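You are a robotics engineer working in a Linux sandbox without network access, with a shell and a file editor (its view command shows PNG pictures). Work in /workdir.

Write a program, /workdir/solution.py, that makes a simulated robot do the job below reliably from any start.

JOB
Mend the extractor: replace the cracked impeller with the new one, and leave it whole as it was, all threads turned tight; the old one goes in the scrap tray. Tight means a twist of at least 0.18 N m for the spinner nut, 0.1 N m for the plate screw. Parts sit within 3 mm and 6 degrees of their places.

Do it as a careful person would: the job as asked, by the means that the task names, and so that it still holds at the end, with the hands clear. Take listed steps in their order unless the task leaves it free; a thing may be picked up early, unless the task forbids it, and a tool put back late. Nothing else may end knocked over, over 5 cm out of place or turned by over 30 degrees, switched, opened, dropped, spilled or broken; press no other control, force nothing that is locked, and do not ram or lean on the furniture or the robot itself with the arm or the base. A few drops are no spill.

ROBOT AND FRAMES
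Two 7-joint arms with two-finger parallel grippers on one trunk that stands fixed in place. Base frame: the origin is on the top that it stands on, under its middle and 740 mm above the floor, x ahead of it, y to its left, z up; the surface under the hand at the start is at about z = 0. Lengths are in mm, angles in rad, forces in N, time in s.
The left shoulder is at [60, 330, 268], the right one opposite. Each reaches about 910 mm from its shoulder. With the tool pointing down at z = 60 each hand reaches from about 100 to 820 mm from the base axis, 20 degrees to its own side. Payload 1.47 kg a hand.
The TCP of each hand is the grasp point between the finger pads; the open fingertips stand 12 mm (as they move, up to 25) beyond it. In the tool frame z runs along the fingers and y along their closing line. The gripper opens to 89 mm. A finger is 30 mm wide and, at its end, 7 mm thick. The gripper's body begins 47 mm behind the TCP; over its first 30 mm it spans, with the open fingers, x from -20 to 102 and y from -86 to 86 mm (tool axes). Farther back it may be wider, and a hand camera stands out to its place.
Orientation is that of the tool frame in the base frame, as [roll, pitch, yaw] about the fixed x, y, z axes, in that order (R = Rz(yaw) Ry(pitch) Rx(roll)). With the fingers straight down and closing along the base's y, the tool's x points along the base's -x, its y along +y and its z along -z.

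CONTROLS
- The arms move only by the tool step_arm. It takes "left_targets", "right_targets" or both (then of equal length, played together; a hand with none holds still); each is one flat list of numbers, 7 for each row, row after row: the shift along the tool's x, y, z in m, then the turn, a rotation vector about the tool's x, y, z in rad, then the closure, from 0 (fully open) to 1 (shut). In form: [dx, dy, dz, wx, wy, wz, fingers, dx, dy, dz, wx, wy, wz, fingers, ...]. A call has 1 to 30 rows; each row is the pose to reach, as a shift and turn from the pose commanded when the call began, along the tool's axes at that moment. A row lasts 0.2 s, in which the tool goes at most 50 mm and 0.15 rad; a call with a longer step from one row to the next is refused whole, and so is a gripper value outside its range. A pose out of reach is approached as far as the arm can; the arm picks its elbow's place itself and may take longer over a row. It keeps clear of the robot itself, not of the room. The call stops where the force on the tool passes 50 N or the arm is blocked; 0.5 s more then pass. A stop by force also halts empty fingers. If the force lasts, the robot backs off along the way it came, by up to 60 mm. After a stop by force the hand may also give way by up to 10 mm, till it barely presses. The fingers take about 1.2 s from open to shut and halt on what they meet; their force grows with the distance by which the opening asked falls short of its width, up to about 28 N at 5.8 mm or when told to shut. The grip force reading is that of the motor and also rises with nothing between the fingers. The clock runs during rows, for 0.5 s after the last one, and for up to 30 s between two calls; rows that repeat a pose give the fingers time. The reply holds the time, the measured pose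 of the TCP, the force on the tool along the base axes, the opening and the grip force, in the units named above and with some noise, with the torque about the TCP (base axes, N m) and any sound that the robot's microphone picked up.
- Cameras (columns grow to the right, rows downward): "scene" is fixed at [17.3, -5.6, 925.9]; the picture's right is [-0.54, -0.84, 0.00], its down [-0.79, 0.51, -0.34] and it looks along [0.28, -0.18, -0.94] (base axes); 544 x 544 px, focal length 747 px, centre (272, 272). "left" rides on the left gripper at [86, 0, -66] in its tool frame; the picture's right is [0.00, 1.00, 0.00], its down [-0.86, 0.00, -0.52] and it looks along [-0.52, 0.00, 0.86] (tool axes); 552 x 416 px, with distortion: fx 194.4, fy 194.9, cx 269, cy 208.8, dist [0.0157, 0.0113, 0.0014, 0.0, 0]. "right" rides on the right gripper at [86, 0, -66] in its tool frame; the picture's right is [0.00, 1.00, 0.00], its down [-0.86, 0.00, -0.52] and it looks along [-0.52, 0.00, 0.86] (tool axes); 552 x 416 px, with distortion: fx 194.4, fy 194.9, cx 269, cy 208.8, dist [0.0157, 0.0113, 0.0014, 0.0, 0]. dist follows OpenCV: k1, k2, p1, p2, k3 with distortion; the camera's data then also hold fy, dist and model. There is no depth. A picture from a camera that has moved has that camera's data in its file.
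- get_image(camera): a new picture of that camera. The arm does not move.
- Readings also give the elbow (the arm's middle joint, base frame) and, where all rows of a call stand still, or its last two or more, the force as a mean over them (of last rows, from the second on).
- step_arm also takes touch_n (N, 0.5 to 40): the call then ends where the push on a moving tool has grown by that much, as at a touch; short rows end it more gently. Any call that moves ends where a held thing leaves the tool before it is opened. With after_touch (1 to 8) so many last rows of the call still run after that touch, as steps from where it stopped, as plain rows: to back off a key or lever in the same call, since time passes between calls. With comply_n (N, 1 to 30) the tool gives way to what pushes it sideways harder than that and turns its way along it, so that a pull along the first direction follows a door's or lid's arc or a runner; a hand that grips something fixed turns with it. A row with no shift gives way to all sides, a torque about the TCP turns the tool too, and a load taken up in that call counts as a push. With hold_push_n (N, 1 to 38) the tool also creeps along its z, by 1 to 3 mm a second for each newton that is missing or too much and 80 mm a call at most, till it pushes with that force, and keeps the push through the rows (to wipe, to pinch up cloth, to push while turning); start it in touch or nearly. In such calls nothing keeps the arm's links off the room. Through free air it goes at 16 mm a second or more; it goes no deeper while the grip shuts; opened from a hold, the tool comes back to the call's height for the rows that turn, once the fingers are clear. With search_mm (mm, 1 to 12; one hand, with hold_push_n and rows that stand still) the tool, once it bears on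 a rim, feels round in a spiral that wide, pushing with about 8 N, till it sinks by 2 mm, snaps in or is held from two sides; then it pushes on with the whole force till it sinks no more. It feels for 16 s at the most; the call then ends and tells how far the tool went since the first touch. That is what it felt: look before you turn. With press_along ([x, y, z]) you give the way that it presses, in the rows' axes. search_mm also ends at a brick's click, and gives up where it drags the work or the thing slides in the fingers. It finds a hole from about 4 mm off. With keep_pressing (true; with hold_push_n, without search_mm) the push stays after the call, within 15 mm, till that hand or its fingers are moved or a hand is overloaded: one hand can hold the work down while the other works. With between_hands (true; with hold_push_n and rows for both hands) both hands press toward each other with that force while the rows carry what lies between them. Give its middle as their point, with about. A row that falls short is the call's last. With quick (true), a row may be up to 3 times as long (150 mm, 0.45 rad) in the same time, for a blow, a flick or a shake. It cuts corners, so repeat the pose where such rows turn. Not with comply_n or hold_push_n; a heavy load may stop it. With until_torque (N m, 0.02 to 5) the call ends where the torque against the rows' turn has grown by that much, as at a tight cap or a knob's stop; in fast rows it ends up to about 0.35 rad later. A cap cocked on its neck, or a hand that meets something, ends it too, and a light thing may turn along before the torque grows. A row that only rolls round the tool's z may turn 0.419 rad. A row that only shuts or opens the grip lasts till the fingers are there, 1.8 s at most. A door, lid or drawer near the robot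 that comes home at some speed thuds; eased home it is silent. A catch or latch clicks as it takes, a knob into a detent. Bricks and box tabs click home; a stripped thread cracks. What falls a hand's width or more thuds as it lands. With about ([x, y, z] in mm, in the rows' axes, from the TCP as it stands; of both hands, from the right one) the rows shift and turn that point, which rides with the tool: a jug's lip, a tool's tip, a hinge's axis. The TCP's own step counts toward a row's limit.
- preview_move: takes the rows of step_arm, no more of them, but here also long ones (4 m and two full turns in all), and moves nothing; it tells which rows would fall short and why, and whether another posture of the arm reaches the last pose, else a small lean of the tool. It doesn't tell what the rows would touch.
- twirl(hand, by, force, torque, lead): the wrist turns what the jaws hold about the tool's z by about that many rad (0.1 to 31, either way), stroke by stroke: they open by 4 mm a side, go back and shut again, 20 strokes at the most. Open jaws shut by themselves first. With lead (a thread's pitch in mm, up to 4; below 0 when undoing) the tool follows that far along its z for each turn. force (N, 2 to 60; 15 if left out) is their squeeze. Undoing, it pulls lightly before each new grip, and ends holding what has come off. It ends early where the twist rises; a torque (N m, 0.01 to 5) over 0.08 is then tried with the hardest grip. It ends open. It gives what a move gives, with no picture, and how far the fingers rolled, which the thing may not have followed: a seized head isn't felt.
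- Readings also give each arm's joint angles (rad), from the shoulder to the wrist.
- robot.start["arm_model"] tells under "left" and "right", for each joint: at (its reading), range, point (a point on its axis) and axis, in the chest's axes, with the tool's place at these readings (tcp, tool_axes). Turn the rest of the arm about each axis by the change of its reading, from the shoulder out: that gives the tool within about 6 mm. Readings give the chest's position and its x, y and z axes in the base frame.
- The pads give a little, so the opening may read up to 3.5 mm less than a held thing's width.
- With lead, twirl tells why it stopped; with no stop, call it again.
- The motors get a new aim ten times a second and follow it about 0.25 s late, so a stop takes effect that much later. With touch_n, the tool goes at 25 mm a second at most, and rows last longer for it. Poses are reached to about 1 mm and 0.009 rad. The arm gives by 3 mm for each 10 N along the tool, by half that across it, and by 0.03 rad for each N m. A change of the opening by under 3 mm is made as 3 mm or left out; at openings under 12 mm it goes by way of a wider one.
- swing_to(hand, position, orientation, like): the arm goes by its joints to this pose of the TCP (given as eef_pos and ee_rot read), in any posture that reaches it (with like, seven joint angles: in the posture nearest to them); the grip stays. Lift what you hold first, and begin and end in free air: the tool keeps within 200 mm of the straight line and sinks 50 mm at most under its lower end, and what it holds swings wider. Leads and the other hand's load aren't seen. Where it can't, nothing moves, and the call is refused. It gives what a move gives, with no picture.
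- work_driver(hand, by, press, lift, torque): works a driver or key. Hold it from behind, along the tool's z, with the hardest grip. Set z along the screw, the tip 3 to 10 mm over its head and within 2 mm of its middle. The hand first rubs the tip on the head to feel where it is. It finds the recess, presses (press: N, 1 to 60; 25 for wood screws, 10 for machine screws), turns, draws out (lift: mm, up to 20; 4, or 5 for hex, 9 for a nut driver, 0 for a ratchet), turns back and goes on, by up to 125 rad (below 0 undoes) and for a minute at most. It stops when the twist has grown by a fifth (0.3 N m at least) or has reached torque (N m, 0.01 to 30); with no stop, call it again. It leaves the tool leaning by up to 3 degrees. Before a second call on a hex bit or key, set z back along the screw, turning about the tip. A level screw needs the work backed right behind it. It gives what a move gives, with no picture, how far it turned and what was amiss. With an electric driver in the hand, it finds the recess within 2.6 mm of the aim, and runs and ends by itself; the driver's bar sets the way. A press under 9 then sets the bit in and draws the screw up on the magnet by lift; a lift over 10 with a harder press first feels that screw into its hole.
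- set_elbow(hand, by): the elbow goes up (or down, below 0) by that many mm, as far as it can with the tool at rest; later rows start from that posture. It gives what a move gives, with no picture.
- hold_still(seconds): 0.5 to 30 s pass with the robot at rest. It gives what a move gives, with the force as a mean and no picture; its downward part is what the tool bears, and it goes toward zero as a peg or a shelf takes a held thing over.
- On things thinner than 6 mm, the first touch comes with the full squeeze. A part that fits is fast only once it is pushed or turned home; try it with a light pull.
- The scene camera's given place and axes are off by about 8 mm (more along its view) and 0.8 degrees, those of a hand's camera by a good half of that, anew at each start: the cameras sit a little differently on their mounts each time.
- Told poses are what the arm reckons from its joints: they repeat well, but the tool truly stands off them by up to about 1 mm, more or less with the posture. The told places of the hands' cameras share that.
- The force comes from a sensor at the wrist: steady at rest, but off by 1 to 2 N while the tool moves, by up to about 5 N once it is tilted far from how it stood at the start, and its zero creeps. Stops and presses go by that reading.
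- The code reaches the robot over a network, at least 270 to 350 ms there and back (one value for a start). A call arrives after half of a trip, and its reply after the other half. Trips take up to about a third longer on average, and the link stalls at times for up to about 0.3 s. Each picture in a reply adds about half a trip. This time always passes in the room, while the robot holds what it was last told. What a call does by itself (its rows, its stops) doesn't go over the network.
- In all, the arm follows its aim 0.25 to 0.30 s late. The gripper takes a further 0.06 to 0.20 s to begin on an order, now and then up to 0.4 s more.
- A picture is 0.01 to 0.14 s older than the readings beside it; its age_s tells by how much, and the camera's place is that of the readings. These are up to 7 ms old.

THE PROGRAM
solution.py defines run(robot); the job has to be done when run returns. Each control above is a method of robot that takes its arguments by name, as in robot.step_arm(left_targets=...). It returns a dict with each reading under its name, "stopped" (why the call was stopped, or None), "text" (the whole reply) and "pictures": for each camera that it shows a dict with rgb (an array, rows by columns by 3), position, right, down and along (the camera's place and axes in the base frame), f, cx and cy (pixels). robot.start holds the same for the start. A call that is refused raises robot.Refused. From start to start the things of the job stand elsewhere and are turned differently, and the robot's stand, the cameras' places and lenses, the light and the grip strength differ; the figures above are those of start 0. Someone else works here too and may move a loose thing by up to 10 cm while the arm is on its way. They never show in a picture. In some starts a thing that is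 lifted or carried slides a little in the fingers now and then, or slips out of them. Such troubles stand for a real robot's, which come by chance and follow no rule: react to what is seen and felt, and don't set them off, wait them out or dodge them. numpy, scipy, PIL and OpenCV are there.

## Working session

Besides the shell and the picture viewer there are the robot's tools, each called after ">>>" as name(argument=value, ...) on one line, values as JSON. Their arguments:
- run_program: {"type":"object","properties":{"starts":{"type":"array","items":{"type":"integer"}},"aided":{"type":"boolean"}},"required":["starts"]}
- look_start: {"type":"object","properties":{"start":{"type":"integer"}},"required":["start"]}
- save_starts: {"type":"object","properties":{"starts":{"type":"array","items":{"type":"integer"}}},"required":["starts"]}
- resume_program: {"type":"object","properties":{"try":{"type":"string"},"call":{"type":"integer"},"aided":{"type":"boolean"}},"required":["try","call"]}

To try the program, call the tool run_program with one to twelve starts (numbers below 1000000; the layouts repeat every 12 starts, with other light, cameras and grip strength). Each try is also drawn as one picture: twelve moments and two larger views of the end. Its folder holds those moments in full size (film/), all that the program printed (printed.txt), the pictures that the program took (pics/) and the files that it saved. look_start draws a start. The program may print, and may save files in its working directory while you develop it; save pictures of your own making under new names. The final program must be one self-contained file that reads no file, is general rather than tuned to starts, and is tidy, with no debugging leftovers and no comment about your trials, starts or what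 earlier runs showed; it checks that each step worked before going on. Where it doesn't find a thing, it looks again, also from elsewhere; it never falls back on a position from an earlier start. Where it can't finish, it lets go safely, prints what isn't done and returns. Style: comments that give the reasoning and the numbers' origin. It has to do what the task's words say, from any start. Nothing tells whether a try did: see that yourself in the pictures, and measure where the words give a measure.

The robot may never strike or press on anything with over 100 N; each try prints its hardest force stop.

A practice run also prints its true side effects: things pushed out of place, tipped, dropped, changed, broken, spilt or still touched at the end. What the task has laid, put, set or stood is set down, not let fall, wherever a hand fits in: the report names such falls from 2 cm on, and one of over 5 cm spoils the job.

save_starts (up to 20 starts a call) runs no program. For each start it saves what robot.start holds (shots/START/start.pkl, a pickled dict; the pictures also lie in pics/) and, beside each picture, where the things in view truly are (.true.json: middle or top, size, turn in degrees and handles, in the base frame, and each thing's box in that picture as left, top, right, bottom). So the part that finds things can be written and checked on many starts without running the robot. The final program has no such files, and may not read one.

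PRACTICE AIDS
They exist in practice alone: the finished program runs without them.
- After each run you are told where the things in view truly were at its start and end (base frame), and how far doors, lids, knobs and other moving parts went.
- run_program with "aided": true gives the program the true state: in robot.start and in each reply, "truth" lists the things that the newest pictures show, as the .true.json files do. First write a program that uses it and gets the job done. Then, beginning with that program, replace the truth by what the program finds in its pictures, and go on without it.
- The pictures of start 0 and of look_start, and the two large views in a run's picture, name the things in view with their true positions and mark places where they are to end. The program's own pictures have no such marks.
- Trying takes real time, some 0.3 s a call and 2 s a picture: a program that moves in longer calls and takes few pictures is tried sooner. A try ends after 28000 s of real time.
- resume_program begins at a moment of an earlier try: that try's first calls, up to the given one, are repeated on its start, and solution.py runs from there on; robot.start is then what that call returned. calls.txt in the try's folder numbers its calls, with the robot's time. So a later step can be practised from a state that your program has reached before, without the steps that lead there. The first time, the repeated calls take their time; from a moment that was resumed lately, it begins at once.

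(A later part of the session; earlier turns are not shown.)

```bash
cd /workdir; ls; wc -l src/*.py dev/wrap.py; cat src/a_geo.py src/b_see.py
```

```text
build.sh
dev
lay.py
m6l.npy
m6r.npy
m_scene.png
mont.py
p.sh
pics
runs
shots
solution.py
src
start0
t.py
tab.py
v1.png
v2.png
   94 src/a_geo.py
  282 src/b_see.py
   46 src/c_parts.py
  255 src/d_room.py
  152 src/e_arm.py
  207 src/f_hands.py
  550 src/g_job.py
   84 dev/wrap.py
 1670 total
"""Mends the extractor fan: grille, plate screws, plate, spinner nut and cracked impeller come
off, the new impeller goes on, and everything goes back in the reverse order.

Lengths are in mm, angles in rad, forces in N, torques in N m.
A tool pose is [x, y, z, yaw, lean x, lean y]: the fingers point down, the hand's camera stands
toward the azimuth yaw, and the wrist is then tipped toward (lean x, lean y) by that vector's
length. A thing's pose is [x, y, z, yaw] of the middle of its underside.
"""
from itertools import islice

import cv2
import numpy as np
from scipy import ndimage
from scipy.optimize import least_squares
from scipy.spatial import cKDTree
from scipy.spatial.distance import cdist
from scipy.spatial.transform import Rotation

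QUARTER = np.pi / 2
OPEN = 89.0
FLIP = np.diag([1.0, -1.0, -1.0])  # from a pose's axes (z up) to the tool's (z along the fingers)


class Trouble(Exception):
    """A step did not work."""


# ---------------------------------------------------------------------------------- geometry

def wrap(angle, period=2 * np.pi):
    return (angle + period / 2) % period - period / 2


def heading(angle):
    return np.array([np.cos(angle), np.sin(angle)])


def pose(xy, z, yaw, lean=(0.0, 0.0)):
    return np.array([xy[0], xy[1], z, yaw, lean[0], lean[1]], float)


def at_height(p, z):
    p = np.array(p, float)
    p[..., 2] = z
    return p


def tipping(lean):
    """Rotations that tip the vertical toward each lean vector."""
    flat = np.reshape(lean, (-1, 2))
    turns = Rotation.from_rotvec(np.c_[-flat[:, 1], flat[:, 0], np.zeros(len(flat))])
    return turns.as_matrix().reshape(np.shape(lean)[:-1] + (3, 3))


def frame(p):
    """The axes of one pose or many, as columns, with z up."""
    c, s = np.cos(p[..., 3]), np.sin(p[..., 3])
    o = np.zeros_like(c)
    return tipping(p[..., 4:6]) @ np.stack([c, -s, o, s, c, o, o, o, o + 1], -1).reshape(c.shape + (3, 3))


def pose_of(position, axes, near_yaw):
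    """The pose with these axes; of the yaws a full turn apart, the one nearest near_yaw."""
    lean = axes[:2, 2] / np.sinc(np.arccos(np.clip(axes[2, 2], -1, 1)) / np.pi)
    x = tipping(lean).T @ axes[:, 0]
    return pose(position, position[2], near_yaw + wrap(np.arctan2(x[1], x[0]) - near_yaw), lean)


def place(p, points):
    """Points given in the axes of pose p, in the base frame."""
    return p[:3] + np.asarray(points, float) @ frame(p).T


def compose(a, b):
    """Pose b, given in the axes of pose a, in the base frame."""
    return pose_of(place(a, b[:3]), frame(a) @ frame(b), a[3] + b[3])


def inverse(p):
    return pose_of(-p[:3] @ frame(p), frame(p).T, -p[3])


def line(a, b, step=30.0, turn=0.13):
    """Poses from a (left out) to b, at most step mm and turn rad apart."""
    d = b - a
    n = max(1, np.linalg.norm(d[:3]) / step, np.linalg.norm(d[3:]) / turn)
    n = int(np.ceil(n - 1e-9))
    return a + d * np.arange(1, n + 1)[:, None] / n


def polyline(points, step=30.0, turn=0.13):
    return np.vstack([line(a, b, step, turn) for a, b in zip(points[:-1], points[1:])])


# ---------------------------------------------------------------------------------- the parts

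class Edge:
    """Points on a visible edge of a part, with their outward normals, in the part's axes.

    With a width it is a bright strip of that width, else a step down in the colour channel.
    Where the camera stands outside a side wall, the outline runs along the wall's foot instead.
    """

    def __init__(self, outline, channel, width=0.0, foot=None):
        self.points, self.normals = outline
        self.channel, self.width = channel, width
        self.foot = None if foot is None else foot[0]


def square(half, z, count=12):
    t, one = np.linspace(-0.85, 0.85, count), np.ones(count)
    unit = np.vstack([np.c_[one, t], np.c_[t, one], np.c_[-one, t], np.c_[t, -one]])
    return np.c_[unit * half, np.full(4 * count, z)], np.c_[np.trunc(unit), np.zeros(4 * count)]


def ring(radius, z, centre=(0.0, 0.0), count=36):
    normals = np.c_[heading(np.arange(count) * 2 * np.pi / count).T, np.zeros(count)]
    return normals * radius + [centre[0], centre[1], z], normals


def mirrored(points, normal):
    """These points and their mirror images across the x axis, all with one normal."""
    points, normals = np.array(points, float), np.tile(np.array(normal, float), (len(points), 1))
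    return np.vstack([points, points * [1, -1, 1]]), np.vstack([normals, normals * [1, -1, 1]])


class Part:
    """A thing's shape and, once it is known, its pose.

    half, height: the box around it, with more boxes (x, y, half x, half y, top) in extra;
    period: the turn after which its edges look the same (0: round);
    grip: height of the TCP over its underside, the hand's turn, the part's width there, and the
    opening to come in with; home: the height of its underside in the fan.
    """

    def __init__(self, name, half, height, period, edges, grip=(0, 0, 0, 0), home=0.0, extra=()):
        self.name, self.half, self.height = name, np.broadcast_to(half, 2), height
        self.period, self.edges, self.home = period, edges, home
        self.grip_height, self.grip_turn, self.grip_width, self.opening = grip
        self.boxes = [(0, 0, *self.half, height), *extra]
        outline = square(self.half, 0, 8)[0] if period else ring(self.half[0], 0, count=12)[0]
        corners = [(x, y, 0) for x in (-self.half[0], self.half[0]) for y in (-self.half[1], self.half[1])]
        self.outline = np.vstack([outline, corners]) if period else outline
        self.play = np.array([5, 1, 3, 0.02, 0.06, 0.005])  # how far it may lie off in the fingers
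        self.pose = None  # set only while it lies loose, out of its place in its host
        self.host, self.seat = None, pose((0, 0), home, 0)

    @property
    def at(self):
        if self.pose is not None:
            return self.pose.copy()
        return None if self.host is None or self.host.pose is None else compose(self.host.pose, self.seat)


# ---------------------------------------------------------------------------------- pictures

# Mixes of red, green and blue in which each part stands out from the table and its neighbours.
CHANNELS = {"white": (0.1, 0.4, 0.5), "dark": (-0.4, -0.4, -0.2), "red": (1.0, -1.0, 0.0),
            "green": (-0.6, 1.0, 0.0), "blue": (-1.0, 0.2, 0.8), "wood": (0.25, 0.75, -1.0),
            "steel": (1.0, 0.0, 0.0)}


def finger_reach(width):
    """How far the fingertips stand beyond the TCP: they swing on 52 mm links."""
    return np.sqrt(52.0 ** 2 - ((width - 20) / 2) ** 2) - 26.75


class View:
    """One picture of a hand camera. mount is that camera's shared, calibrated mounting error."""

    def __init__(self, picture, tool, width, mount):
        self.rgb = picture["rgb"].astype(np.float32)
        self.told_origin = np.array(picture["position"], float)
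        self.told_axes = np.array([picture["right"], picture["down"], picture["along"]], float).T
        self.focal = np.array([picture["f"], picture.get("fy", picture["f"])])
        self.centre = np.array([picture["cx"], picture["cy"]])
        self.dist = np.array(picture.get("dist", np.zeros(5)), float)
        self.tool, self.mount, self.planes = tool, mount, {}

        # The fingers, their links and the gripper's body (from 27 mm behind the TCP) hide the rest.
        clear = np.ones(self.rgb.shape[:2], np.uint8)
        inner, tip = width / 2 - 1, -finger_reach(width) - 1
        for side in (-1, 1):
            for outline in (((inner, tip), (inner + 9, tip), (inner, 25), (inner + 17, 25)),
                            ((inner, 8), (inner + 26, 8), (inner - 8, 45), (inner + 50, 45))):
                corners = [(x, side * y, z) for x in (-17, 17) for y, z in outline]
                pixels = self.project(place(tool, corners), np.zeros(6))
                cv2.fillConvexPoly(clear, cv2.convexHull(pixels.astype(np.int32)), 0)
        clear[int(self.project(place(tool, (0, 0, 38)), np.zeros(6))[1]):] = 0
        self.clear = cv2.erode(clear, np.ones((11, 11), np.uint8), borderValue=0)

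    def hide(self, points):
        """Leaves out what lies behind the hull of these points."""
        hull = cv2.convexHull(self.project(points).astype(np.int32))
        cv2.fillConvexPoly(self.clear, hull, 0)
        cv2.polylines(self.clear, [hull], True, 0, 11)

    def camera(self, mount=None):
        mount = self.mount if mount is None else mount
        return (self.told_origin + self.told_axes @ mount[:3],
                self.told_axes @ Rotation.from_rotvec(mount[3:]).as_matrix())

    def project(self, points, mount=None):
        origin, axes = self.camera(mount)
        c = (np.asarray(points) - origin) @ axes
        depth = np.maximum(c[..., 2], 0.3 * np.abs(c[..., :2]).max(-1) + 1e-6)  # keeps what is behind outside
        x, y = c[..., 0] / depth, c[..., 1] / depth
        k1, k2, p1, p2, k3 = self.dist
        r2 = x * x + y * y
        gain = 1 + r2 * (k1 + r2 * (k2 + r2 * k3))
        return self.centre + self.focal * np.stack([x * gain + 2 * p1 * x * y + p2 * (r2 + 2 * x * x),
                                                    y * gain + 2 * p2 * x * y + p1 * (r2 + 2 * y * y)], -1)

    def plane(self, channel):
        if channel not in self.planes:
            self.planes[channel] = self.rgb @ np.float32(CHANNELS[channel])
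        return self.planes[channel]

    def sample(self, image, pixels):
        pixels = np.asarray(pixels, np.float32)
        flat = pixels.reshape(-1, pixels.shape[-2], 2)
        return cv2.remap(image, flat, None, cv2.INTER_LINEAR).reshape(pixels.shape[:-1] + image.shape[2:])

    def sees(self, pixels):
        return self.sample(self.clear, pixels) > 0

    def trace(self, edge, points, normals, reach):
        """Seeks the edge within reach pixels across each expected point.

        Returns the pixels found, the directions sought in, which were in view and which showed it.
        """
        pixels = self.project(points)
        along = self.project(points + np.cross(normals, [0, 0, 1])) - pixels
        along /= np.linalg.norm(along, axis=1, keepdims=True) + 1e-9
        across = along[:, ::-1] * [1, -1]
        scale = np.sum((self.project(points + normals) - pixels) * across, 1)
        across *= np.sign(scale)[:, None]
        steps = np.arange(-reach, reach + 0.1, 0.25)

        def drop(offset):
            def profile(shift):
                spots = pixels[:, None] + (steps + (offset + shift)[:, None])[..., None] * across[:, None]
                return sum(self.sample(self.plane(edge.channel), spots + a * along[:, None]) for a in (-1.5, 0, 1.5))
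            return (profile(-0.75) - profile(0.75)) / 3

        half = edge.width * np.abs(scale) / 2
        strength = np.maximum(drop(half), 0)
        if edge.width:
            strength = np.sqrt(strength * np.maximum(-drop(-half), 0))
        strength = ndimage.gaussian_filter1d(strength, 2, axis=1, mode="nearest")
        best = strength.argmax(1)
        inside = np.clip(best, 1, len(steps) - 2)
        before, peak, after = (strength[np.arange(len(points)), inside + k] for k in (-1, 0, 1))
        fine = np.clip((before - after) / (2 * (before - 2 * peak + after) - 1e-6), -1, 1)
        found = pixels + (steps[inside] + 0.25 * fine)[:, None] * across
        visible = self.sees(pixels)
        return found, across, visible, visible & (best == inside) & (peak > 5)  # 5: above the grain


def grid(centre, half, cell, z):
    """A level grid of points; rows run along y, columns along x."""
    half = np.broadcast_to(half, 2)
    x, y = (centre[k] + cell * np.arange(-(half[k] // cell), half[k] // cell + 1) for k in (0, 1))
    return np.stack(np.broadcast_arrays(x[None], y[:, None], float(z)), -1)


def stencil(edge_list, yaw, cell):
    """What the edges look like from straight above: +1 on their bright side, -1 on the dark one."""
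    band = 2.5 * cell
    size = int((max(np.linalg.norm(e.points[:, :2], axis=1).max() + e.width for e in edge_list) + band) / cell) + 1
    spots = grid((0, 0), size * cell, cell, 0) @ frame(pose((0, 0), 0, yaw))
    image = np.zeros(spots.shape[:2], np.float32)
    for edge in edge_list:
        apart, nearest = cKDTree(edge.points[:, :2]).query(spots[..., :2])
        out = np.sum((spots - edge.points[nearest]) * edge.normals[nearest], -1)
        if edge.width:
            out = np.abs(out) - edge.width / 2
        spacing = np.linalg.norm(edge.points[1] - edge.points[0])
        near = (np.abs(out) < band) & (apart < band + edge.width / 2 + spacing / 2)
        image[near] = np.clip(-2 * out[near] / cell, -1, 1)
    used = image != 0
    image[used] -= image[used].mean()
    return image / np.linalg.norm(image), used.astype(np.float32)


def search(views, part, z, centre, half):
    """The best match for a part that stands at height z, within half of centre: (pose, score).

    Each picture is laid flat at the height of the part's first edge and correlated with the
    stencil. Only a real part lies at the same place in all of them; the leaflet's prints do not.
    """
    level = part.edges[0].points[0, 2]
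    edge_list = [e for e in part.edges if abs(e.points[0, 2] - level) < 3]
    cell = float(np.clip(part.half[0] / 18, 1, 2.5 if len(edge_list) > 1 or part.edges[0].width else 4))
    spots = grid(centre, np.add(half, 1.5 * part.half[0]), cell, z + level)
    yaws = np.arange(0, part.period, 0.06) if part.period else [0.0]
    stencils = [stencil(edge_list, yaw, cell) for yaw in yaws]
    used = np.max([u for _, u in stencils], 0)
    scores, turns = [], []
    for view in views:
        pixels = view.project(spots)
        seen = view.sees(pixels)
        flat = view.sample(view.plane(edge_list[0].channel), pixels)
        flat = np.where(seen, flat - np.median(flat[seen]) if seen.any() else 0, 0).astype(np.float32)
        mean, power = (cv2.filter2D(f, -1, used / used.sum()) for f in (flat, flat * flat))
        spread = np.sqrt(np.maximum(power - mean * mean, 0) + 10 ** 2)  # 10: less is no contrast
        match = np.array([cv2.filter2D(flat, -1, s) / np.sqrt(u.sum()) for s, u in stencils]) / spread
        scores.append(match.max(0))
        turns.append(match.argmax(0))
    # Uncalibrated cameras are off by up to 12 mm each.
    slack = np.ones((2 * int(12 / cell) + 1,) * 2, np.uint8)
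    scores = np.array(scores) * np.all(np.abs(spots[..., :2] - centre[:2]) <= half, -1)
    votes = sum(cv2.dilate(np.maximum(s, 0) ** 3, slack) for s in scores)
    scores *= cv2.dilate(np.uint8(votes >= votes.max()), slack)
    k, row, column = np.unravel_index(scores.argmax(), scores.shape)
    return pose(spots[row, column], z, yaws[turns[k][row, column]]), float(scores[k, row, column])


# How far each of a pose's six numbers may be off before a fit (0: it is taken as known).
STANDING = np.array([20, 20, 0, 0.3, 0, 0])
ANY_HEIGHT = np.array([20, 20, 20, 0.3, 0, 0])
MOUNTING = np.array([5, 5, 5, 0.01, 0.01, 0.01])  # as far as the cameras are said to be off


def fit(views, part, guess, doubt=STANDING, reach=6.0, seems_at=None):
    """Fits the part's edges to the pictures: (pose, share of the points in view that agree).

    doubt is given in the guess's own axes, reach in pixels. Given the pose at which the part
    seems to be in each picture, the mounting error of their camera is fitted too, and stored.
    """
    calibrate = seems_at is not None
    doubt = np.r_[doubt * [1, 1, 1, part.period > 0, 1, 1], MOUNTING * calibrate]
    free = doubt > 0
    now = np.r_[np.zeros(6), views[0].mount]
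    axes = frame(guess)
    least = 0.3 * sum(len(edge.points) for edge in part.edges)  # a few points prove nothing

    def misses(values):
        trial = now.copy()
        trial[free] = values
        return np.concatenate([
            np.sum((view.project(guess[:3] + place(trial, points) @ axes.T, trial[6:] if calibrate else None)
                    - found) * across, 1) for view, points, found, across in matches])

    for pixels in (reach, max(0.6 * reach, 3), 3, 2.5):
        matches, in_view = [], 0
        for view, at in zip(views, seems_at or [compose(guess, now[:6])] * len(views)):
            eye = (view.camera()[0] - at[:3]) @ frame(at)
            rows = []
            for edge in part.edges:
                points = edge.points
                if edge.foot is not None:
                    outside = np.sum((eye - points) * edge.normals, 1) > 0
                    points = np.where(outside[:, None], edge.foot, points)
                found, across, visible, good = view.trace(edge, place(at, points), edge.normals @ frame(at).T, pixels)
                rows.append((points[good], found[good], across[good]))
                in_view += visible.sum()
            matches.append((view, *map(np.vstack, zip(*rows))))
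        if sum(len(m[1]) for m in matches) < 8:
            return guess.copy(), 0.0
        soft = 4.0 if seems_at else pixels / 6  # misses beyond this many pixels count ever less
        now[free] = least_squares(lambda v: np.r_[soft * np.arcsinh(misses(v) / soft), v / doubt[free]],
                                  now[free], x_scale=doubt[free], max_nfev=15).x
        seems_at = None
        if calibrate:
            views[0].mount[:] = now[6:]
    return compose(guess, now[:6]), float(np.sum(np.abs(misses(now[free])) < 1.2) / max(in_view, least))


def seeming_pose(view, part, near, half):
    """Where a camera that isn't calibrated shows the part, at whatever height: (pose, share)."""
    guess, _ = max((search([view], part, near[2] + up, near, half) for up in (-10, -5, 0, 5, 10)), key=lambda s: s[1])
    guess[3] = near[3] + wrap(guess[3] - near[3], part.period)
    return fit([view], part, guess, ANY_HEIGHT, 4)
```

```bash
cd /workdir; cat src/c_parts.py src/d_room.py
```

```text
# Measures of the extractor and its driver, taken from close pictures and by touch.
PLATE_TOP, SHAFT_TOP, RIM, SPOUT_TOP, POST_TOP, TRAY_FLOOR = 56.0, 54.0, 62.0, 52.0, 85.0, 4.0
SPOUT = (22.0, 97.0, 35.0, 17.0, SPOUT_TOP)  # on the housing's +y side
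SCREWS = ((61.2, 0.0), (-61.2, 0.0))
SCREW_IN, SCREW_OUT = 57.0, 63.0  # height of the driver's tip in a screw that is tight or free
SCREW_RECESS, SCREW_PITCH = 3.0, 1.0
NUT_PITCH, NUT_TURNS = 1.25, 6.4
BORE = (-33.0, 27.5)  # the driver's place in its stand


def make_parts():
    louvres = [Edge(square(half, 15.8), "white", 6.0) for half in (63.05, 51.7, 40.3, 29.1)]
    # The driver's edges are those of its red cap and collar, on the flat (+x) that faces the camera.
    handle = [Edge(mirrored([(15.6, y, 189.4) for y in (5.5, 7, 8.5)], (1, 0, 0)), "red"),
              Edge(mirrored([(10.3, y, 125.2) for y in (1, 3, 5)], (-1, 0, 0)), "red"),
              Edge(mirrored([(9.0, y, 103.0) for y in (1, 2.5, 4)], (1, 0, 0)), "red"),
              Edge(mirrored([(x, 14.8, 197.0) for x in (2, 5, 8)], (0, 1, 0)), "red"),
              Edge(mirrored([(3.0, 11.9, z) for z in (108, 112)], (0, 1, 0)), "red")]
    rings = [[Edge(ring(39.75, 34), channel, 8.5, foot=ring(39.75, 32.7))] for channel in ("white", "green")]
    parts = housing, grille, plate, nut, old, new, _, stand, driver = [
        Part("housing", 80, RIM, QUARTER, [Edge(square(78, 59.7, 20), "white", 4.0)], extra=[SPOUT]),
        Part("grille", 80, 32, QUARTER, louvres + [Edge(square(21, 31, 6), "white")], (43, 0, 42, 62), 57.7),
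        Part("plate", 75.5, 15, QUARTER, [Edge(square(75.5, 4, 20), "blue", foot=square(75.5, 0, 20))],
             (20.5, QUARTER / 2, 82, OPEN), 52.0),
        Part("nut", 14, 20, 0, [Edge(ring(11.8, 15.5), "red", foot=ring(13.3, 0))], (30, 0, 27.6, 44), 42.0),
        Part("old impeller", 44, 34, 0, rings[0], (38, 0, 23.3, 38), 12.0),
        Part("new impeller", 44, 34, 0, rings[1], (38, 0, 23.3, 38), 12.0),
        Part("tray", (75, 65), 30, np.pi, [Edge(square((75, 65), 30), "red", foot=square((72, 62), 0))]),
        Part("stand", (55, 47.5), 32, np.pi, [Edge(square((55, 47.5), 12), "wood", foot=square((55, 47.5), 0))],
             extra=[(*BORE, 18, 18, POST_TOP)]),
        Part("driver", 17, 205, QUARTER, handle, (172, 0, 31.7, 55), 12.0),
    ]
    for part in (grille, plate, nut, old, new):
        part.host = housing
    driver.host, driver.seat[:2] = stand, BORE
    nut.play = np.array([4, 1, 0.5, 0, 0, 0])  # too small for a picture to tell its lean
    return parts


# Marks that are measured from close up: the end of the driver's shaft, a screw's head, the stand's bore.
TIP = [Edge(mirrored([(0.3, y, 0) for y in (0.2, 0.5, 0.8, 1.1)], (1, 0, 0)), "dark"),
       Edge(mirrored([(0, 2.7, z) for z in (6, 7.5, 9, 10.5)], (0, 1, 0)), "dark")]
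SCREW_HEAD = Part("screw", 4.7, 3, 0, [Edge(ring(4.7, 2, count=16), "steel")])
BORE_MOUTH = Part("bore", 3.1, 0, 0, [Edge(ring(3.1, 0, count=16), "dark")])


# ---------------------------------------------------------------------------------- the room

MAP = grid((160, 0), (500, 760), 5, 0)  # all of the table that a hand can reach
EASEL = (210.0, 193.0, 265.0)  # the leaflet's easel: half width, depth, height


def table_map(views):
    """Which cells of MAP show bare table, and which were seen at all.

    The table's colour is the commonest one ahead of the robot. Ratios of colours stay the same
    in shadow, and tell it from the stand and everything white. The floor is much like it, so the
    map ends where the smooth area does: at the step in brightness along the table's edges.
    """
    ahead = (MAP[..., 0] > 100) & (MAP[..., 0] < 340) & (np.abs(MAP[..., 1]) < 450)
    seen, bare, smooth = np.zeros((3, *MAP.shape[:2]))
    for view in views:
        pixels = view.project(MAP)
        visible = view.sees(pixels)
        image = np.log(cv2.GaussianBlur(view.rgb, (0, 0), 1.2) + 5)
        steps = view.sample(cv2.morphologyEx(image[..., 1], cv2.MORPH_GRADIENT, np.ones((5, 5))), pixels)
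        red, green, blue = np.moveaxis(view.sample(image, pixels), -1, 0)
        colour = np.stack([red - green, green - blue, green], -1)
        off = colour - np.median(colour[visible & ahead], 0)
        alike = visible & np.all(np.abs(off - [0.01, 0.01, -0.25]) < [0.055, 0.08, 0.8], -1)
        seen += visible
        bare += alike
        smooth += alike & (steps < 0.09)

    def area(votes):  # a cell may be hidden from most sides
        cells = ndimage.binary_opening(votes >= np.maximum(0.3 * seen, 1), np.ones((4, 4)))
        labels, _ = ndimage.label(cells)
        return np.isin(labels, labels[ahead & cells])

    core = area(smooth)
    rows, columns = (np.flatnonzero(core.sum(axis) > 35) for axis in (1, 0))
    bounds = np.zeros_like(core)
    bounds[rows[0]:rows[-1] + 1, columns[0]:columns[-1] + 1] = True
    return area(bare * bounds), seen > 0


def find_easel(table, seen):
    """The middle of the easel's front foot, with yaw pointing to its back, and the match's score.

    In the table map it is the one straight-edged blank of its width with table on three sides.
    """
    signs = np.where(table, -1, 1).astype(np.float32) * seen
    spots = grid((0, 0), 260, 5, 0)
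    best = (0.0, None)
    for yaw in np.arange(0, 2 * np.pi, 0.04):
        x, y = np.moveaxis(np.abs((spots @ frame(pose((0, 0), 0, yaw)))[..., :2] - [40, 0]), -1, 0)
        inside = (x < 40) & (y < EASEL[0])
        front = ~inside & (y < EASEL[0]) & (x < 70) & (spots[..., :2] @ heading(yaw) < 0)
        ends = (x < 40) & (y >= EASEL[0]) & (y < EASEL[0] + 40)
        shape = inside / inside.sum() - 0.6 * front / front.sum() - 0.4 * ends / ends.sum()
        match = cv2.filter2D(signs, -1, shape.astype(np.float32) / 2, borderType=cv2.BORDER_CONSTANT)
        cell = np.unravel_index(match.argmax(), match.shape)
        if match[cell] > best[0]:
            best = (float(match[cell]), pose(MAP[cell], 0, yaw))
    return best[1], best[0]


def find_stand(views, stand):
    """The stand's pose, and in how many pictures the driver shows in it.

    The driver is the one upright thing that is red at its cap, dark below and red again at its
    collar. The stand's base then lies on that side of it where the pictures show most wood.
    """
    votes = 0
    for view in views:
        pixels = [view.project(MAP + [0, 0, z]) for z in (205, 160, 124)]
        cap, shank, collar = (view.sample(view.plane("red"), p) for p in pixels)
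        dark = 110 + view.sample(view.plane("dark"), pixels[1])
        likeness = np.min([cap / 70, collar / 50, dark / 30, (30 - shank) / 20], 0).clip(0, 1) * view.sees(pixels[0])
        votes += cv2.blur(cv2.dilate(cv2.blur(np.float32(likeness), (3, 3)), np.ones((4, 4), np.uint8)), (4, 4))
    bore = MAP[np.unravel_index(votes.argmax(), votes.shape)]
    base = grid((0, 0), stand.half - 5, 8, 12).reshape(-1, 3)

    def wood(at):
        pixels = [(view, view.project(place(at, base))) for view in views]
        return np.mean(np.concatenate([[0]] + [view.sample(view.plane("wood"), p)[view.sees(p)] for view, p in pixels]))

    poses = [compose(pose(bore, 0, yaw), pose(np.negative(BORE), 0, 0)) for yaw in np.arange(-np.pi, np.pi, 0.1)]
    return max(poses, key=wood), float(votes.max())


def find_spout(views, at):
    """Of the four quarter turns of the fan's pose, the one that puts the spout where the pictures show it."""
    x, y, half_x, half_y, top = SPOUT
    spots = grid((x, y + 8), (half_x + 14, half_y + 6), 3, top).reshape(-1, 3)
    out = np.max(np.abs(spots[:, :2] - [x, y]) - [half_x, half_y], 1)

    def contrast(turned):
        gains = [0]
        for view in views:
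            pixels = view.project(place(turned, spots))
            white, seen = view.sample(view.plane("white"), pixels), view.sees(pixels)
            if seen.mean() > 0.8:
                gains.append(white[seen & (out < -4)].mean() - white[seen & (out > 4)].mean())
        return np.mean(gains)

    return max((at + [0, 0, 0, k * QUARTER, 0, 0] for k in range(4)), key=contrast)


def hand_balls(width):
    """Balls (x, y, height over the TCP, radius) that fill the hand, its camera and the wrist."""
    side, tip = width / 2, 15 - finger_reach(width)
    return np.array([(0, s * y, z, r) for s in (-1, 1) for y, z, r in
                     ((side, tip, 15), (side + 8, 22, 16), (side + 22, 47, 22), (34, 85, 32))]
                    + [(0, 0, 78, 42), (0, 0, 125, 48), (0, 0, 175, 48), (0, 0, 235, 52),
                       (86, 0, 70, 22), (60, 0, 108, 18)], float)


def arm_balls(arm, poses, width):
    """Centres (pose, ball, xyz) and radii of balls on the hand and the forearm, and the arm's slack.

    The slack is how far each pose lies inside the arm's range, in mm or the like. The wrist
    stands 247 over the TCP and 76 toward the shoulder; upper arm and forearm are 298 and 351
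    long, and the elbow's stop keeps the wrist 100 from the shoulder.
    """
    axes, hand = frame(poses), hand_balls(width)
    up = axes[..., 2]
    wrist = poses[:, :3] + 247 * up
    out = (wrist - arm.shoulder) * [1, 1, 0]
    radius = np.linalg.norm(out, axis=1)
    out /= radius[:, None] + 1e-9
    azimuth = np.arctan2(out[:, 1], out[:, 0])
    wrist -= 76 * (out - np.sum(out * up, 1, keepdims=True) * up)
    offset = wrist - arm.shoulder
    span = np.linalg.norm(offset, axis=1)
    rise = (np.arctan2(offset[:, 2], np.sum(offset * out, 1))
            + np.arccos(np.clip((298 ** 2 + span ** 2 - 351 ** 2) / (2 * 298 * span), -1, 1)))
    elbow = arm.shoulder + 298 * (np.cos(rise)[:, None] * out + np.sin(rise)[:, None] * [0, 0, 1])
    forearm = wrist[:, None] + np.linspace(0, 1, 5)[:, None] * (elbow - wrist)[:, None]
    centres = np.concatenate([poses[:, None, :3] + hand[:, :3] @ axes.transpose(0, 2, 1), forearm], 1)
    twist = np.abs(poses[:, 3] - azimuth)
    slack = np.min([640 - span, span - 98, radius - 90, 100 * (3.3 - twist), 100 * (2.7 - np.abs(azimuth))], 0)
    return centres, np.r_[hand[:, 3], np.full(5, 58.0)], slack


def rod_distance(points, a, b):
    a, along = np.array(a, float), np.subtract(b, a)
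    t = np.clip((points - a) @ along / (along @ along), 0, 1)
    return np.linalg.norm(points - a - t[..., None] * along, axis=-1)


def base_distance(points, arm):
    return rod_distance(points, arm.shoulder * [1, 1, 0], arm.shoulder + [0, 0, 20]) - 66


class Room:
    """Everything that a hand or its load must keep clear of."""

    def __init__(self, arms, parts):
        self.arms, self.parts = arms, parts
        self.easel = self.table = None
        self.walls = (-np.inf, np.inf, np.inf)
        self.known_free = max(arm.aim[0] for arm in arms) + 50  # no wall stands where a hand started

    def survey(self, views):
        """Maps the table's top and the easel, once the parts are known."""
        self.easel, self.walls = None, (-np.inf, np.inf, np.inf)
        self.table, seen = table_map(views)
        easel, score = find_easel(self.table, seen & (self.distance(MAP) > 20))
        self.easel = easel if score > 0.72 else None
        x, y, _ = MAP[self.table].T
        self.walls = y.min(), y.max(), max(x.max(), self.known_free)  # one may stand at each edge

    def on_table(self, points, near):
        """Whether the points lie on bare table, or on what the fan at near hides of it."""
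        cells = np.clip(np.round((points[:, :2] - MAP[0, 0, :2]) / 5).astype(int), 0, np.array(MAP.shape[1::-1]) - 1)
        return np.all(self.table[cells[:, 1], cells[:, 0]] | (np.linalg.norm(points[:, :2] - near[:2], axis=1) < 135))

    def distance(self, points, near=None, bases=True):
        """From points to the nearest fixture or part, but for held parts and those stacked at near."""
        right, left, ahead = self.walls
        gaps = [points[..., 1] - right, left - points[..., 1], ahead - points[..., 0]]
        boxes = [(pose((0, 0), 0, 0), (-22, 0, 84, 45, 112))]  # the foot and plate of the robot's mast
        for part in self.parts:
            at, held = part.at, any(arm.load is part for arm in self.arms)
            if at is not None and not held and (near is None or np.hypot(*(at - near)[:2]) > 30):
                boxes += [(at, box) for box in part.boxes]
        for at, (x, y, half_x, half_y, top) in boxes:
            flat = points[..., :2] - at[:2]
            out = np.stack([np.abs(flat @ heading(at[3]) - x) - half_x,
                            np.abs(flat @ heading(at[3] + QUARTER) - y) - half_y, points[..., 2] - at[2] - top])
            gaps.append(np.linalg.norm(np.maximum(out, 0), axis=0) + np.minimum(out.max(0), 0))
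        if self.easel is not None:
            half, depth, height = EASEL
            flat = points[..., :2] - self.easel[:2]
            back, aside = flat @ heading(self.easel[3]), flat @ heading(self.easel[3] + QUARTER)
            over = (points[..., 2] * depth - back * height) / np.hypot(depth, height)
            gaps.append(np.max([np.abs(aside) - half, over, -back, points[..., 2] - height], 0) - 5)
        gaps.append(rod_distance(points, (0, 0, 100), (-150, 0, 800)) - 24)  # the mast's pole
        gaps += [base_distance(points, arm) for arm in self.arms if bases]
        return np.min(gaps, 0)

    def clearance(self, arm, poses, width, near=None, other=None, with_load=False):
        """How much room the arm has in each pose, with the other hand at rest or at (pose, width)."""
        poses = np.atleast_2d(poses)
        centres, radii, slack = arm_balls(arm, poses, width)
        if with_load and arm.load is not None:
            outline = place(arm.held, arm.load.outline)
            centres = np.concatenate([poses[:, None, :3] + outline @ frame(poses).transpose(0, 2, 1), centres], 1)
            radii = np.r_[np.zeros(len(outline)), radii]
        other_pose, other_width = other or (arm.other.rest, OPEN)
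        theirs, sizes, _ = arm_balls(arm.other, other_pose[None], other_width)
        # Its upper arm starts from a link that stands out toward the robot's middle.
        link = arm.other.shoulder + [*(80 * heading(arm.other.azimuth(other_pose) - arm.other.side * QUARTER)), 5]
        theirs = np.vstack([theirs[0], np.linspace(link, theirs[0, -1], 4)])
        between = cdist(centres.reshape(-1, 3), theirs) - np.r_[sizes, np.full(4, 60)]
        own = base_distance(centres, arm)
        own[:, -5:] = np.inf  # the forearm folds over its own base as far as the elbow's stop lets it
        gaps = np.min([self.distance(centres, near, bases=False), own, base_distance(centres, arm.other),
                       between.min(1).reshape(own.shape)], 0) - radii
        return np.minimum(gaps.min(1), slack)

    def routes(self, arm, start, goal, width, other):
        """Clear ways past the other hand at (pose, width) as lists of corners, the quickest first; low ones for a load."""
        def room(poses):
            return self.clearance(arm, poses, width, other=other, with_load=True).min()

        margin = min(12.0, room([start, goal]) - 1)
        top = max(start[2], goal[2])
        levels = [top] + [z for z in np.arange(100, 420, 40.0) if z > top + 10]
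        ways = [[start, goal], [start, at_height(start, goal[2]), goal], [start, at_height(goal, start[2]), goal]]
        widest = max(abs(start[1]), abs(goal[1]), 330)
        for z in levels:
            ends = at_height(start, z), at_height(goal, z)
            ways.append([start, *ends, goal])
            for x in (150, 230, 310, 390):
                for y in np.arange(-480.0, 481, 80):
                    if abs(y) <= widest:
                        for yaw in ((start[3] + goal[3]) / 2, arm.azimuth((x, y))):
                            ways.append([start, ends[0], pose((x, y), z, yaw), ends[1], goal])

        def cost(way):
            steps = np.diff(way, axis=0)
            rows = np.maximum(np.linalg.norm(steps[:, :3], axis=1) / 40, np.linalg.norm(steps[:, 3:], axis=1) / 0.14)
            return np.sum(rows + 1.5 * (rows > 0)) + (way[1][2] / 15 if arm.load is not None and len(way) > 3 else 0)

        for way in sorted(ways, key=cost):
            if room(way) >= margin and room(polyline(way, 15, 0.15)) >= margin:
                yield way

    def free_spots(self, arm, part, near):
        """Places on bare table for the part, within easy reach of the arm, nearest to near first."""
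        size = np.linalg.norm(part.outline, axis=1).max()
        room = ndimage.distance_transform_edt(np.pad(self.table, 1))[1:-1, 1:-1][::4, ::4] * 5
        spots = MAP[::4, ::4]
        room = np.minimum(room, self.distance(spots))
        reach = np.linalg.norm(spots[..., :2] - arm.shoulder[:2], axis=-1)
        spots = spots[(room > max(size + 10, 60)) & (reach > 220) & (reach < 620) & (spots[..., 0] > 80)]
        return spots[np.argsort(np.linalg.norm(spots[:, :2] - near[:2], axis=1))]
```

```bash
cd /workdir; cat src/e_arm.py
```

```text
# ---------------------------------------------------------------------------------- the arms

class Arm:
    """One arm: turns absolute poses into the relative rows of step_arm and keeps the readings.

    aim is the pose last commanded; load is the part in the fingers and held its pose in the hand.
    """

    def __init__(self, robot, name):
        self.robot, self.name, self.reply = robot, name, robot.start
        model = robot.start["arm_model"][name]
        self.shoulder = np.add(robot.start["chest position"], model["point"][0])
        self.side = np.sign(self.shoulder[1])
        self.rest = pose((300, 330 * self.side), 390, -0.45 * self.side)
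        # Which way round the wrist is wound shows only in the last joint's reading.
        wound = self.azimuth(self.read("eef_pos")) - model["axis"][0][2] * self.read("joint angles")[6]
        self.aim = pose((0, 0), 0, wound)
        self.aim = self.pose
        self.opening = OPEN
        self.mount = np.zeros(6)
        self.load = self.held = self.other = None

    def read(self, key):
        return np.array(self.reply[f"{self.name}_{key}"], float)

    @property
    def pose(self):
        axes = Rotation.from_euler("xyz", self.read("ee_rot")).as_matrix() @ FLIP
        return pose_of(self.read("eef_pos"), axes, self.aim[3])

    @property
    def width(self):
        return float(self.read("grip_width"))

    @property
    def push(self):
        """The force with which the tool bears down; below 0 it pulls."""
        return float(self.read("ft_force")[2])

    def azimuth(self, point):
        return np.arctan2(point[1] - self.shoulder[1], point[0] - self.shoulder[0])

    def unwound(self, point, yaw):
        """Of the yaws a full turn apart, the one that twists the wrist least at that point."""
        return self.azimuth(point) + wrap(yaw - self.azimuth(point))

    def carrying(self, poses):
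        """The tool poses that put the load at these poses."""
        grip = inverse(self.held)
        return np.reshape([compose(p, grip) for p in np.atleast_2d(poses)], np.shape(poses))

    def load_pose(self):
        return compose(self.pose, self.held)

    @property
    def load_yaw(self):
        return compose(self.aim, self.held)[3]

    def rows(self, poses):
        start = frame(self.aim) @ FLIP
        shifts = (poses[:, :3] - self.aim[:3]) @ start / 1000
        turns = Rotation.from_matrix(start.T @ frame(poses) @ FLIP).as_rotvec()
        # A rotation vector flips at half a turn; the rows must run on through it.
        flipped = turns[:, 2] * (poses[:, 3] - self.aim[3]) > 1
        turns[flipped] *= 1 - 2 * np.pi / np.linalg.norm(turns[flipped], axis=1, keepdims=True)
        return {self.name + "_targets": np.c_[shifts, turns, np.full(len(poses), 1 - self.opening / OPEN)].ravel().tolist()}

    def reaches(self, way):
        """Whether the arm can go from its aim along these corners."""
        for count in (30, 12):
            poses = polyline([self.aim, *way], 40, 0.5)
            poses = poses[np.unique(np.linspace(0, len(poses) - 1, count).round().astype(int))]
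            try:
                return "would fall short" not in self.robot.preview_move(**self.rows(poses))["text"]
            except self.robot.Refused:
                pass
        return False

    def play(self, poses, **options):
        """Goes through the poses; tells whether a touch or twist that was asked for ended it."""
        poses = np.array(poses, ndmin=2)
        for batch in np.array_split(poses, np.ceil(len(poses) / 30)):
            path = [self.aim, *batch]
            if "hold_push_n" in options:
                options["press_along"] = (-frame(self.aim)[2] @ FLIP).tolist()
            self.reply = self.robot.step_arm(**self.rows(batch), **options)
            stopped, self.aim = self.reply["stopped"], batch[-1].copy()
            if stopped or "out of reach" in self.reply["text"]:
                # After a touch the commanded pose lies on the path; after other stops it is the measured one.
                path = polyline(path, 0.5)
                off = path - self.pose
                self.aim = path[np.argmin(np.linalg.norm(off[:, :3], axis=1) + 20 * np.abs(wrap(off[:, 3])))]
                if not stopped or "row's line" not in stopped:
                    self.aim = self.pose
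                if not stopped or "asked" not in stopped:
                    raise Trouble(f"{self.name} hand: {stopped or 'a pose was out of reach'}")
                return True
            if "hold_push_n" in options:  # the push stays, and the arm gives by 0.3 mm for each N
                poses[:, 2] += self.pose[2] - 0.3 * self.push - self.aim[2]
                self.aim = batch[-1].copy()
            elif np.linalg.norm(self.read("ft_force")) < 2:
                self.aim += 0.25 * (self.pose - self.aim)  # wears off what earlier stops left unknown
        return False

    def move(self, goal, step=30.0, **options):
        return self.play(line(self.aim, goal, step), **options)

    def rise(self, by, step=20.0, **options):
        return self.move(at_height(self.aim, self.aim[2] + by), step, **options)

    def wait(self, rows=3, **options):
        self.play([self.aim] * rows, **options)

    def align(self, goal):
        """Comes down to a pose in free air, and once more where the joints' play left the load off it."""
        point, aim = (0, 0, 0) if self.load is None else self.held[:3], goal
        for _ in range(3):
            self.play([*line(self.aim, at_height(aim, aim[2] + 3), 15), aim, aim])
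            miss = place(goal, point) - place(self.pose, point)
            if np.hypot(*miss[:2]) < 0.5:
                break
            aim = self.aim + 0.8 * np.r_[miss, goal[3] - self.pose[3], 0, 0]

    def grip(self, opening):
        if opening != self.opening:
            self.opening = opening
            self.play(self.aim)

    def roll(self, axis, yaw, step, climb=0.0, rest=1, **options):
        """Turns the load to this yaw about the upright axis, step rad a row at most, and rests for some rows."""
        start = compose(self.aim, self.held)
        ends = pose(axis, start[2], start[3]), pose(axis, start[2] + climb, yaw)
        rows = self.carrying(line(*ends, turn=step))
        try:
            return self.play([*rows, *[rows[-1]] * rest], **options)
        except self.robot.Refused:  # only a tool that rolls about its own z may take steps over 0.15 rad
            if step <= 0.14:
                raise
            return self.roll(axis, yaw, 0.14, climb, rest, **options)

    def look(self):
        return View(self.robot.get_image(camera=self.name)["pictures"][self.name], self.pose, self.width, self.mount)

    def twist(self, samples=1):
        """The torque on the tool about the vertical, as a mean."""
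        readings = [self.read("moment")[2]]
        for _ in range(samples - 1):
            self.wait(2)
            readings.append(self.read("moment")[2])
        return float(np.mean(readings))
```

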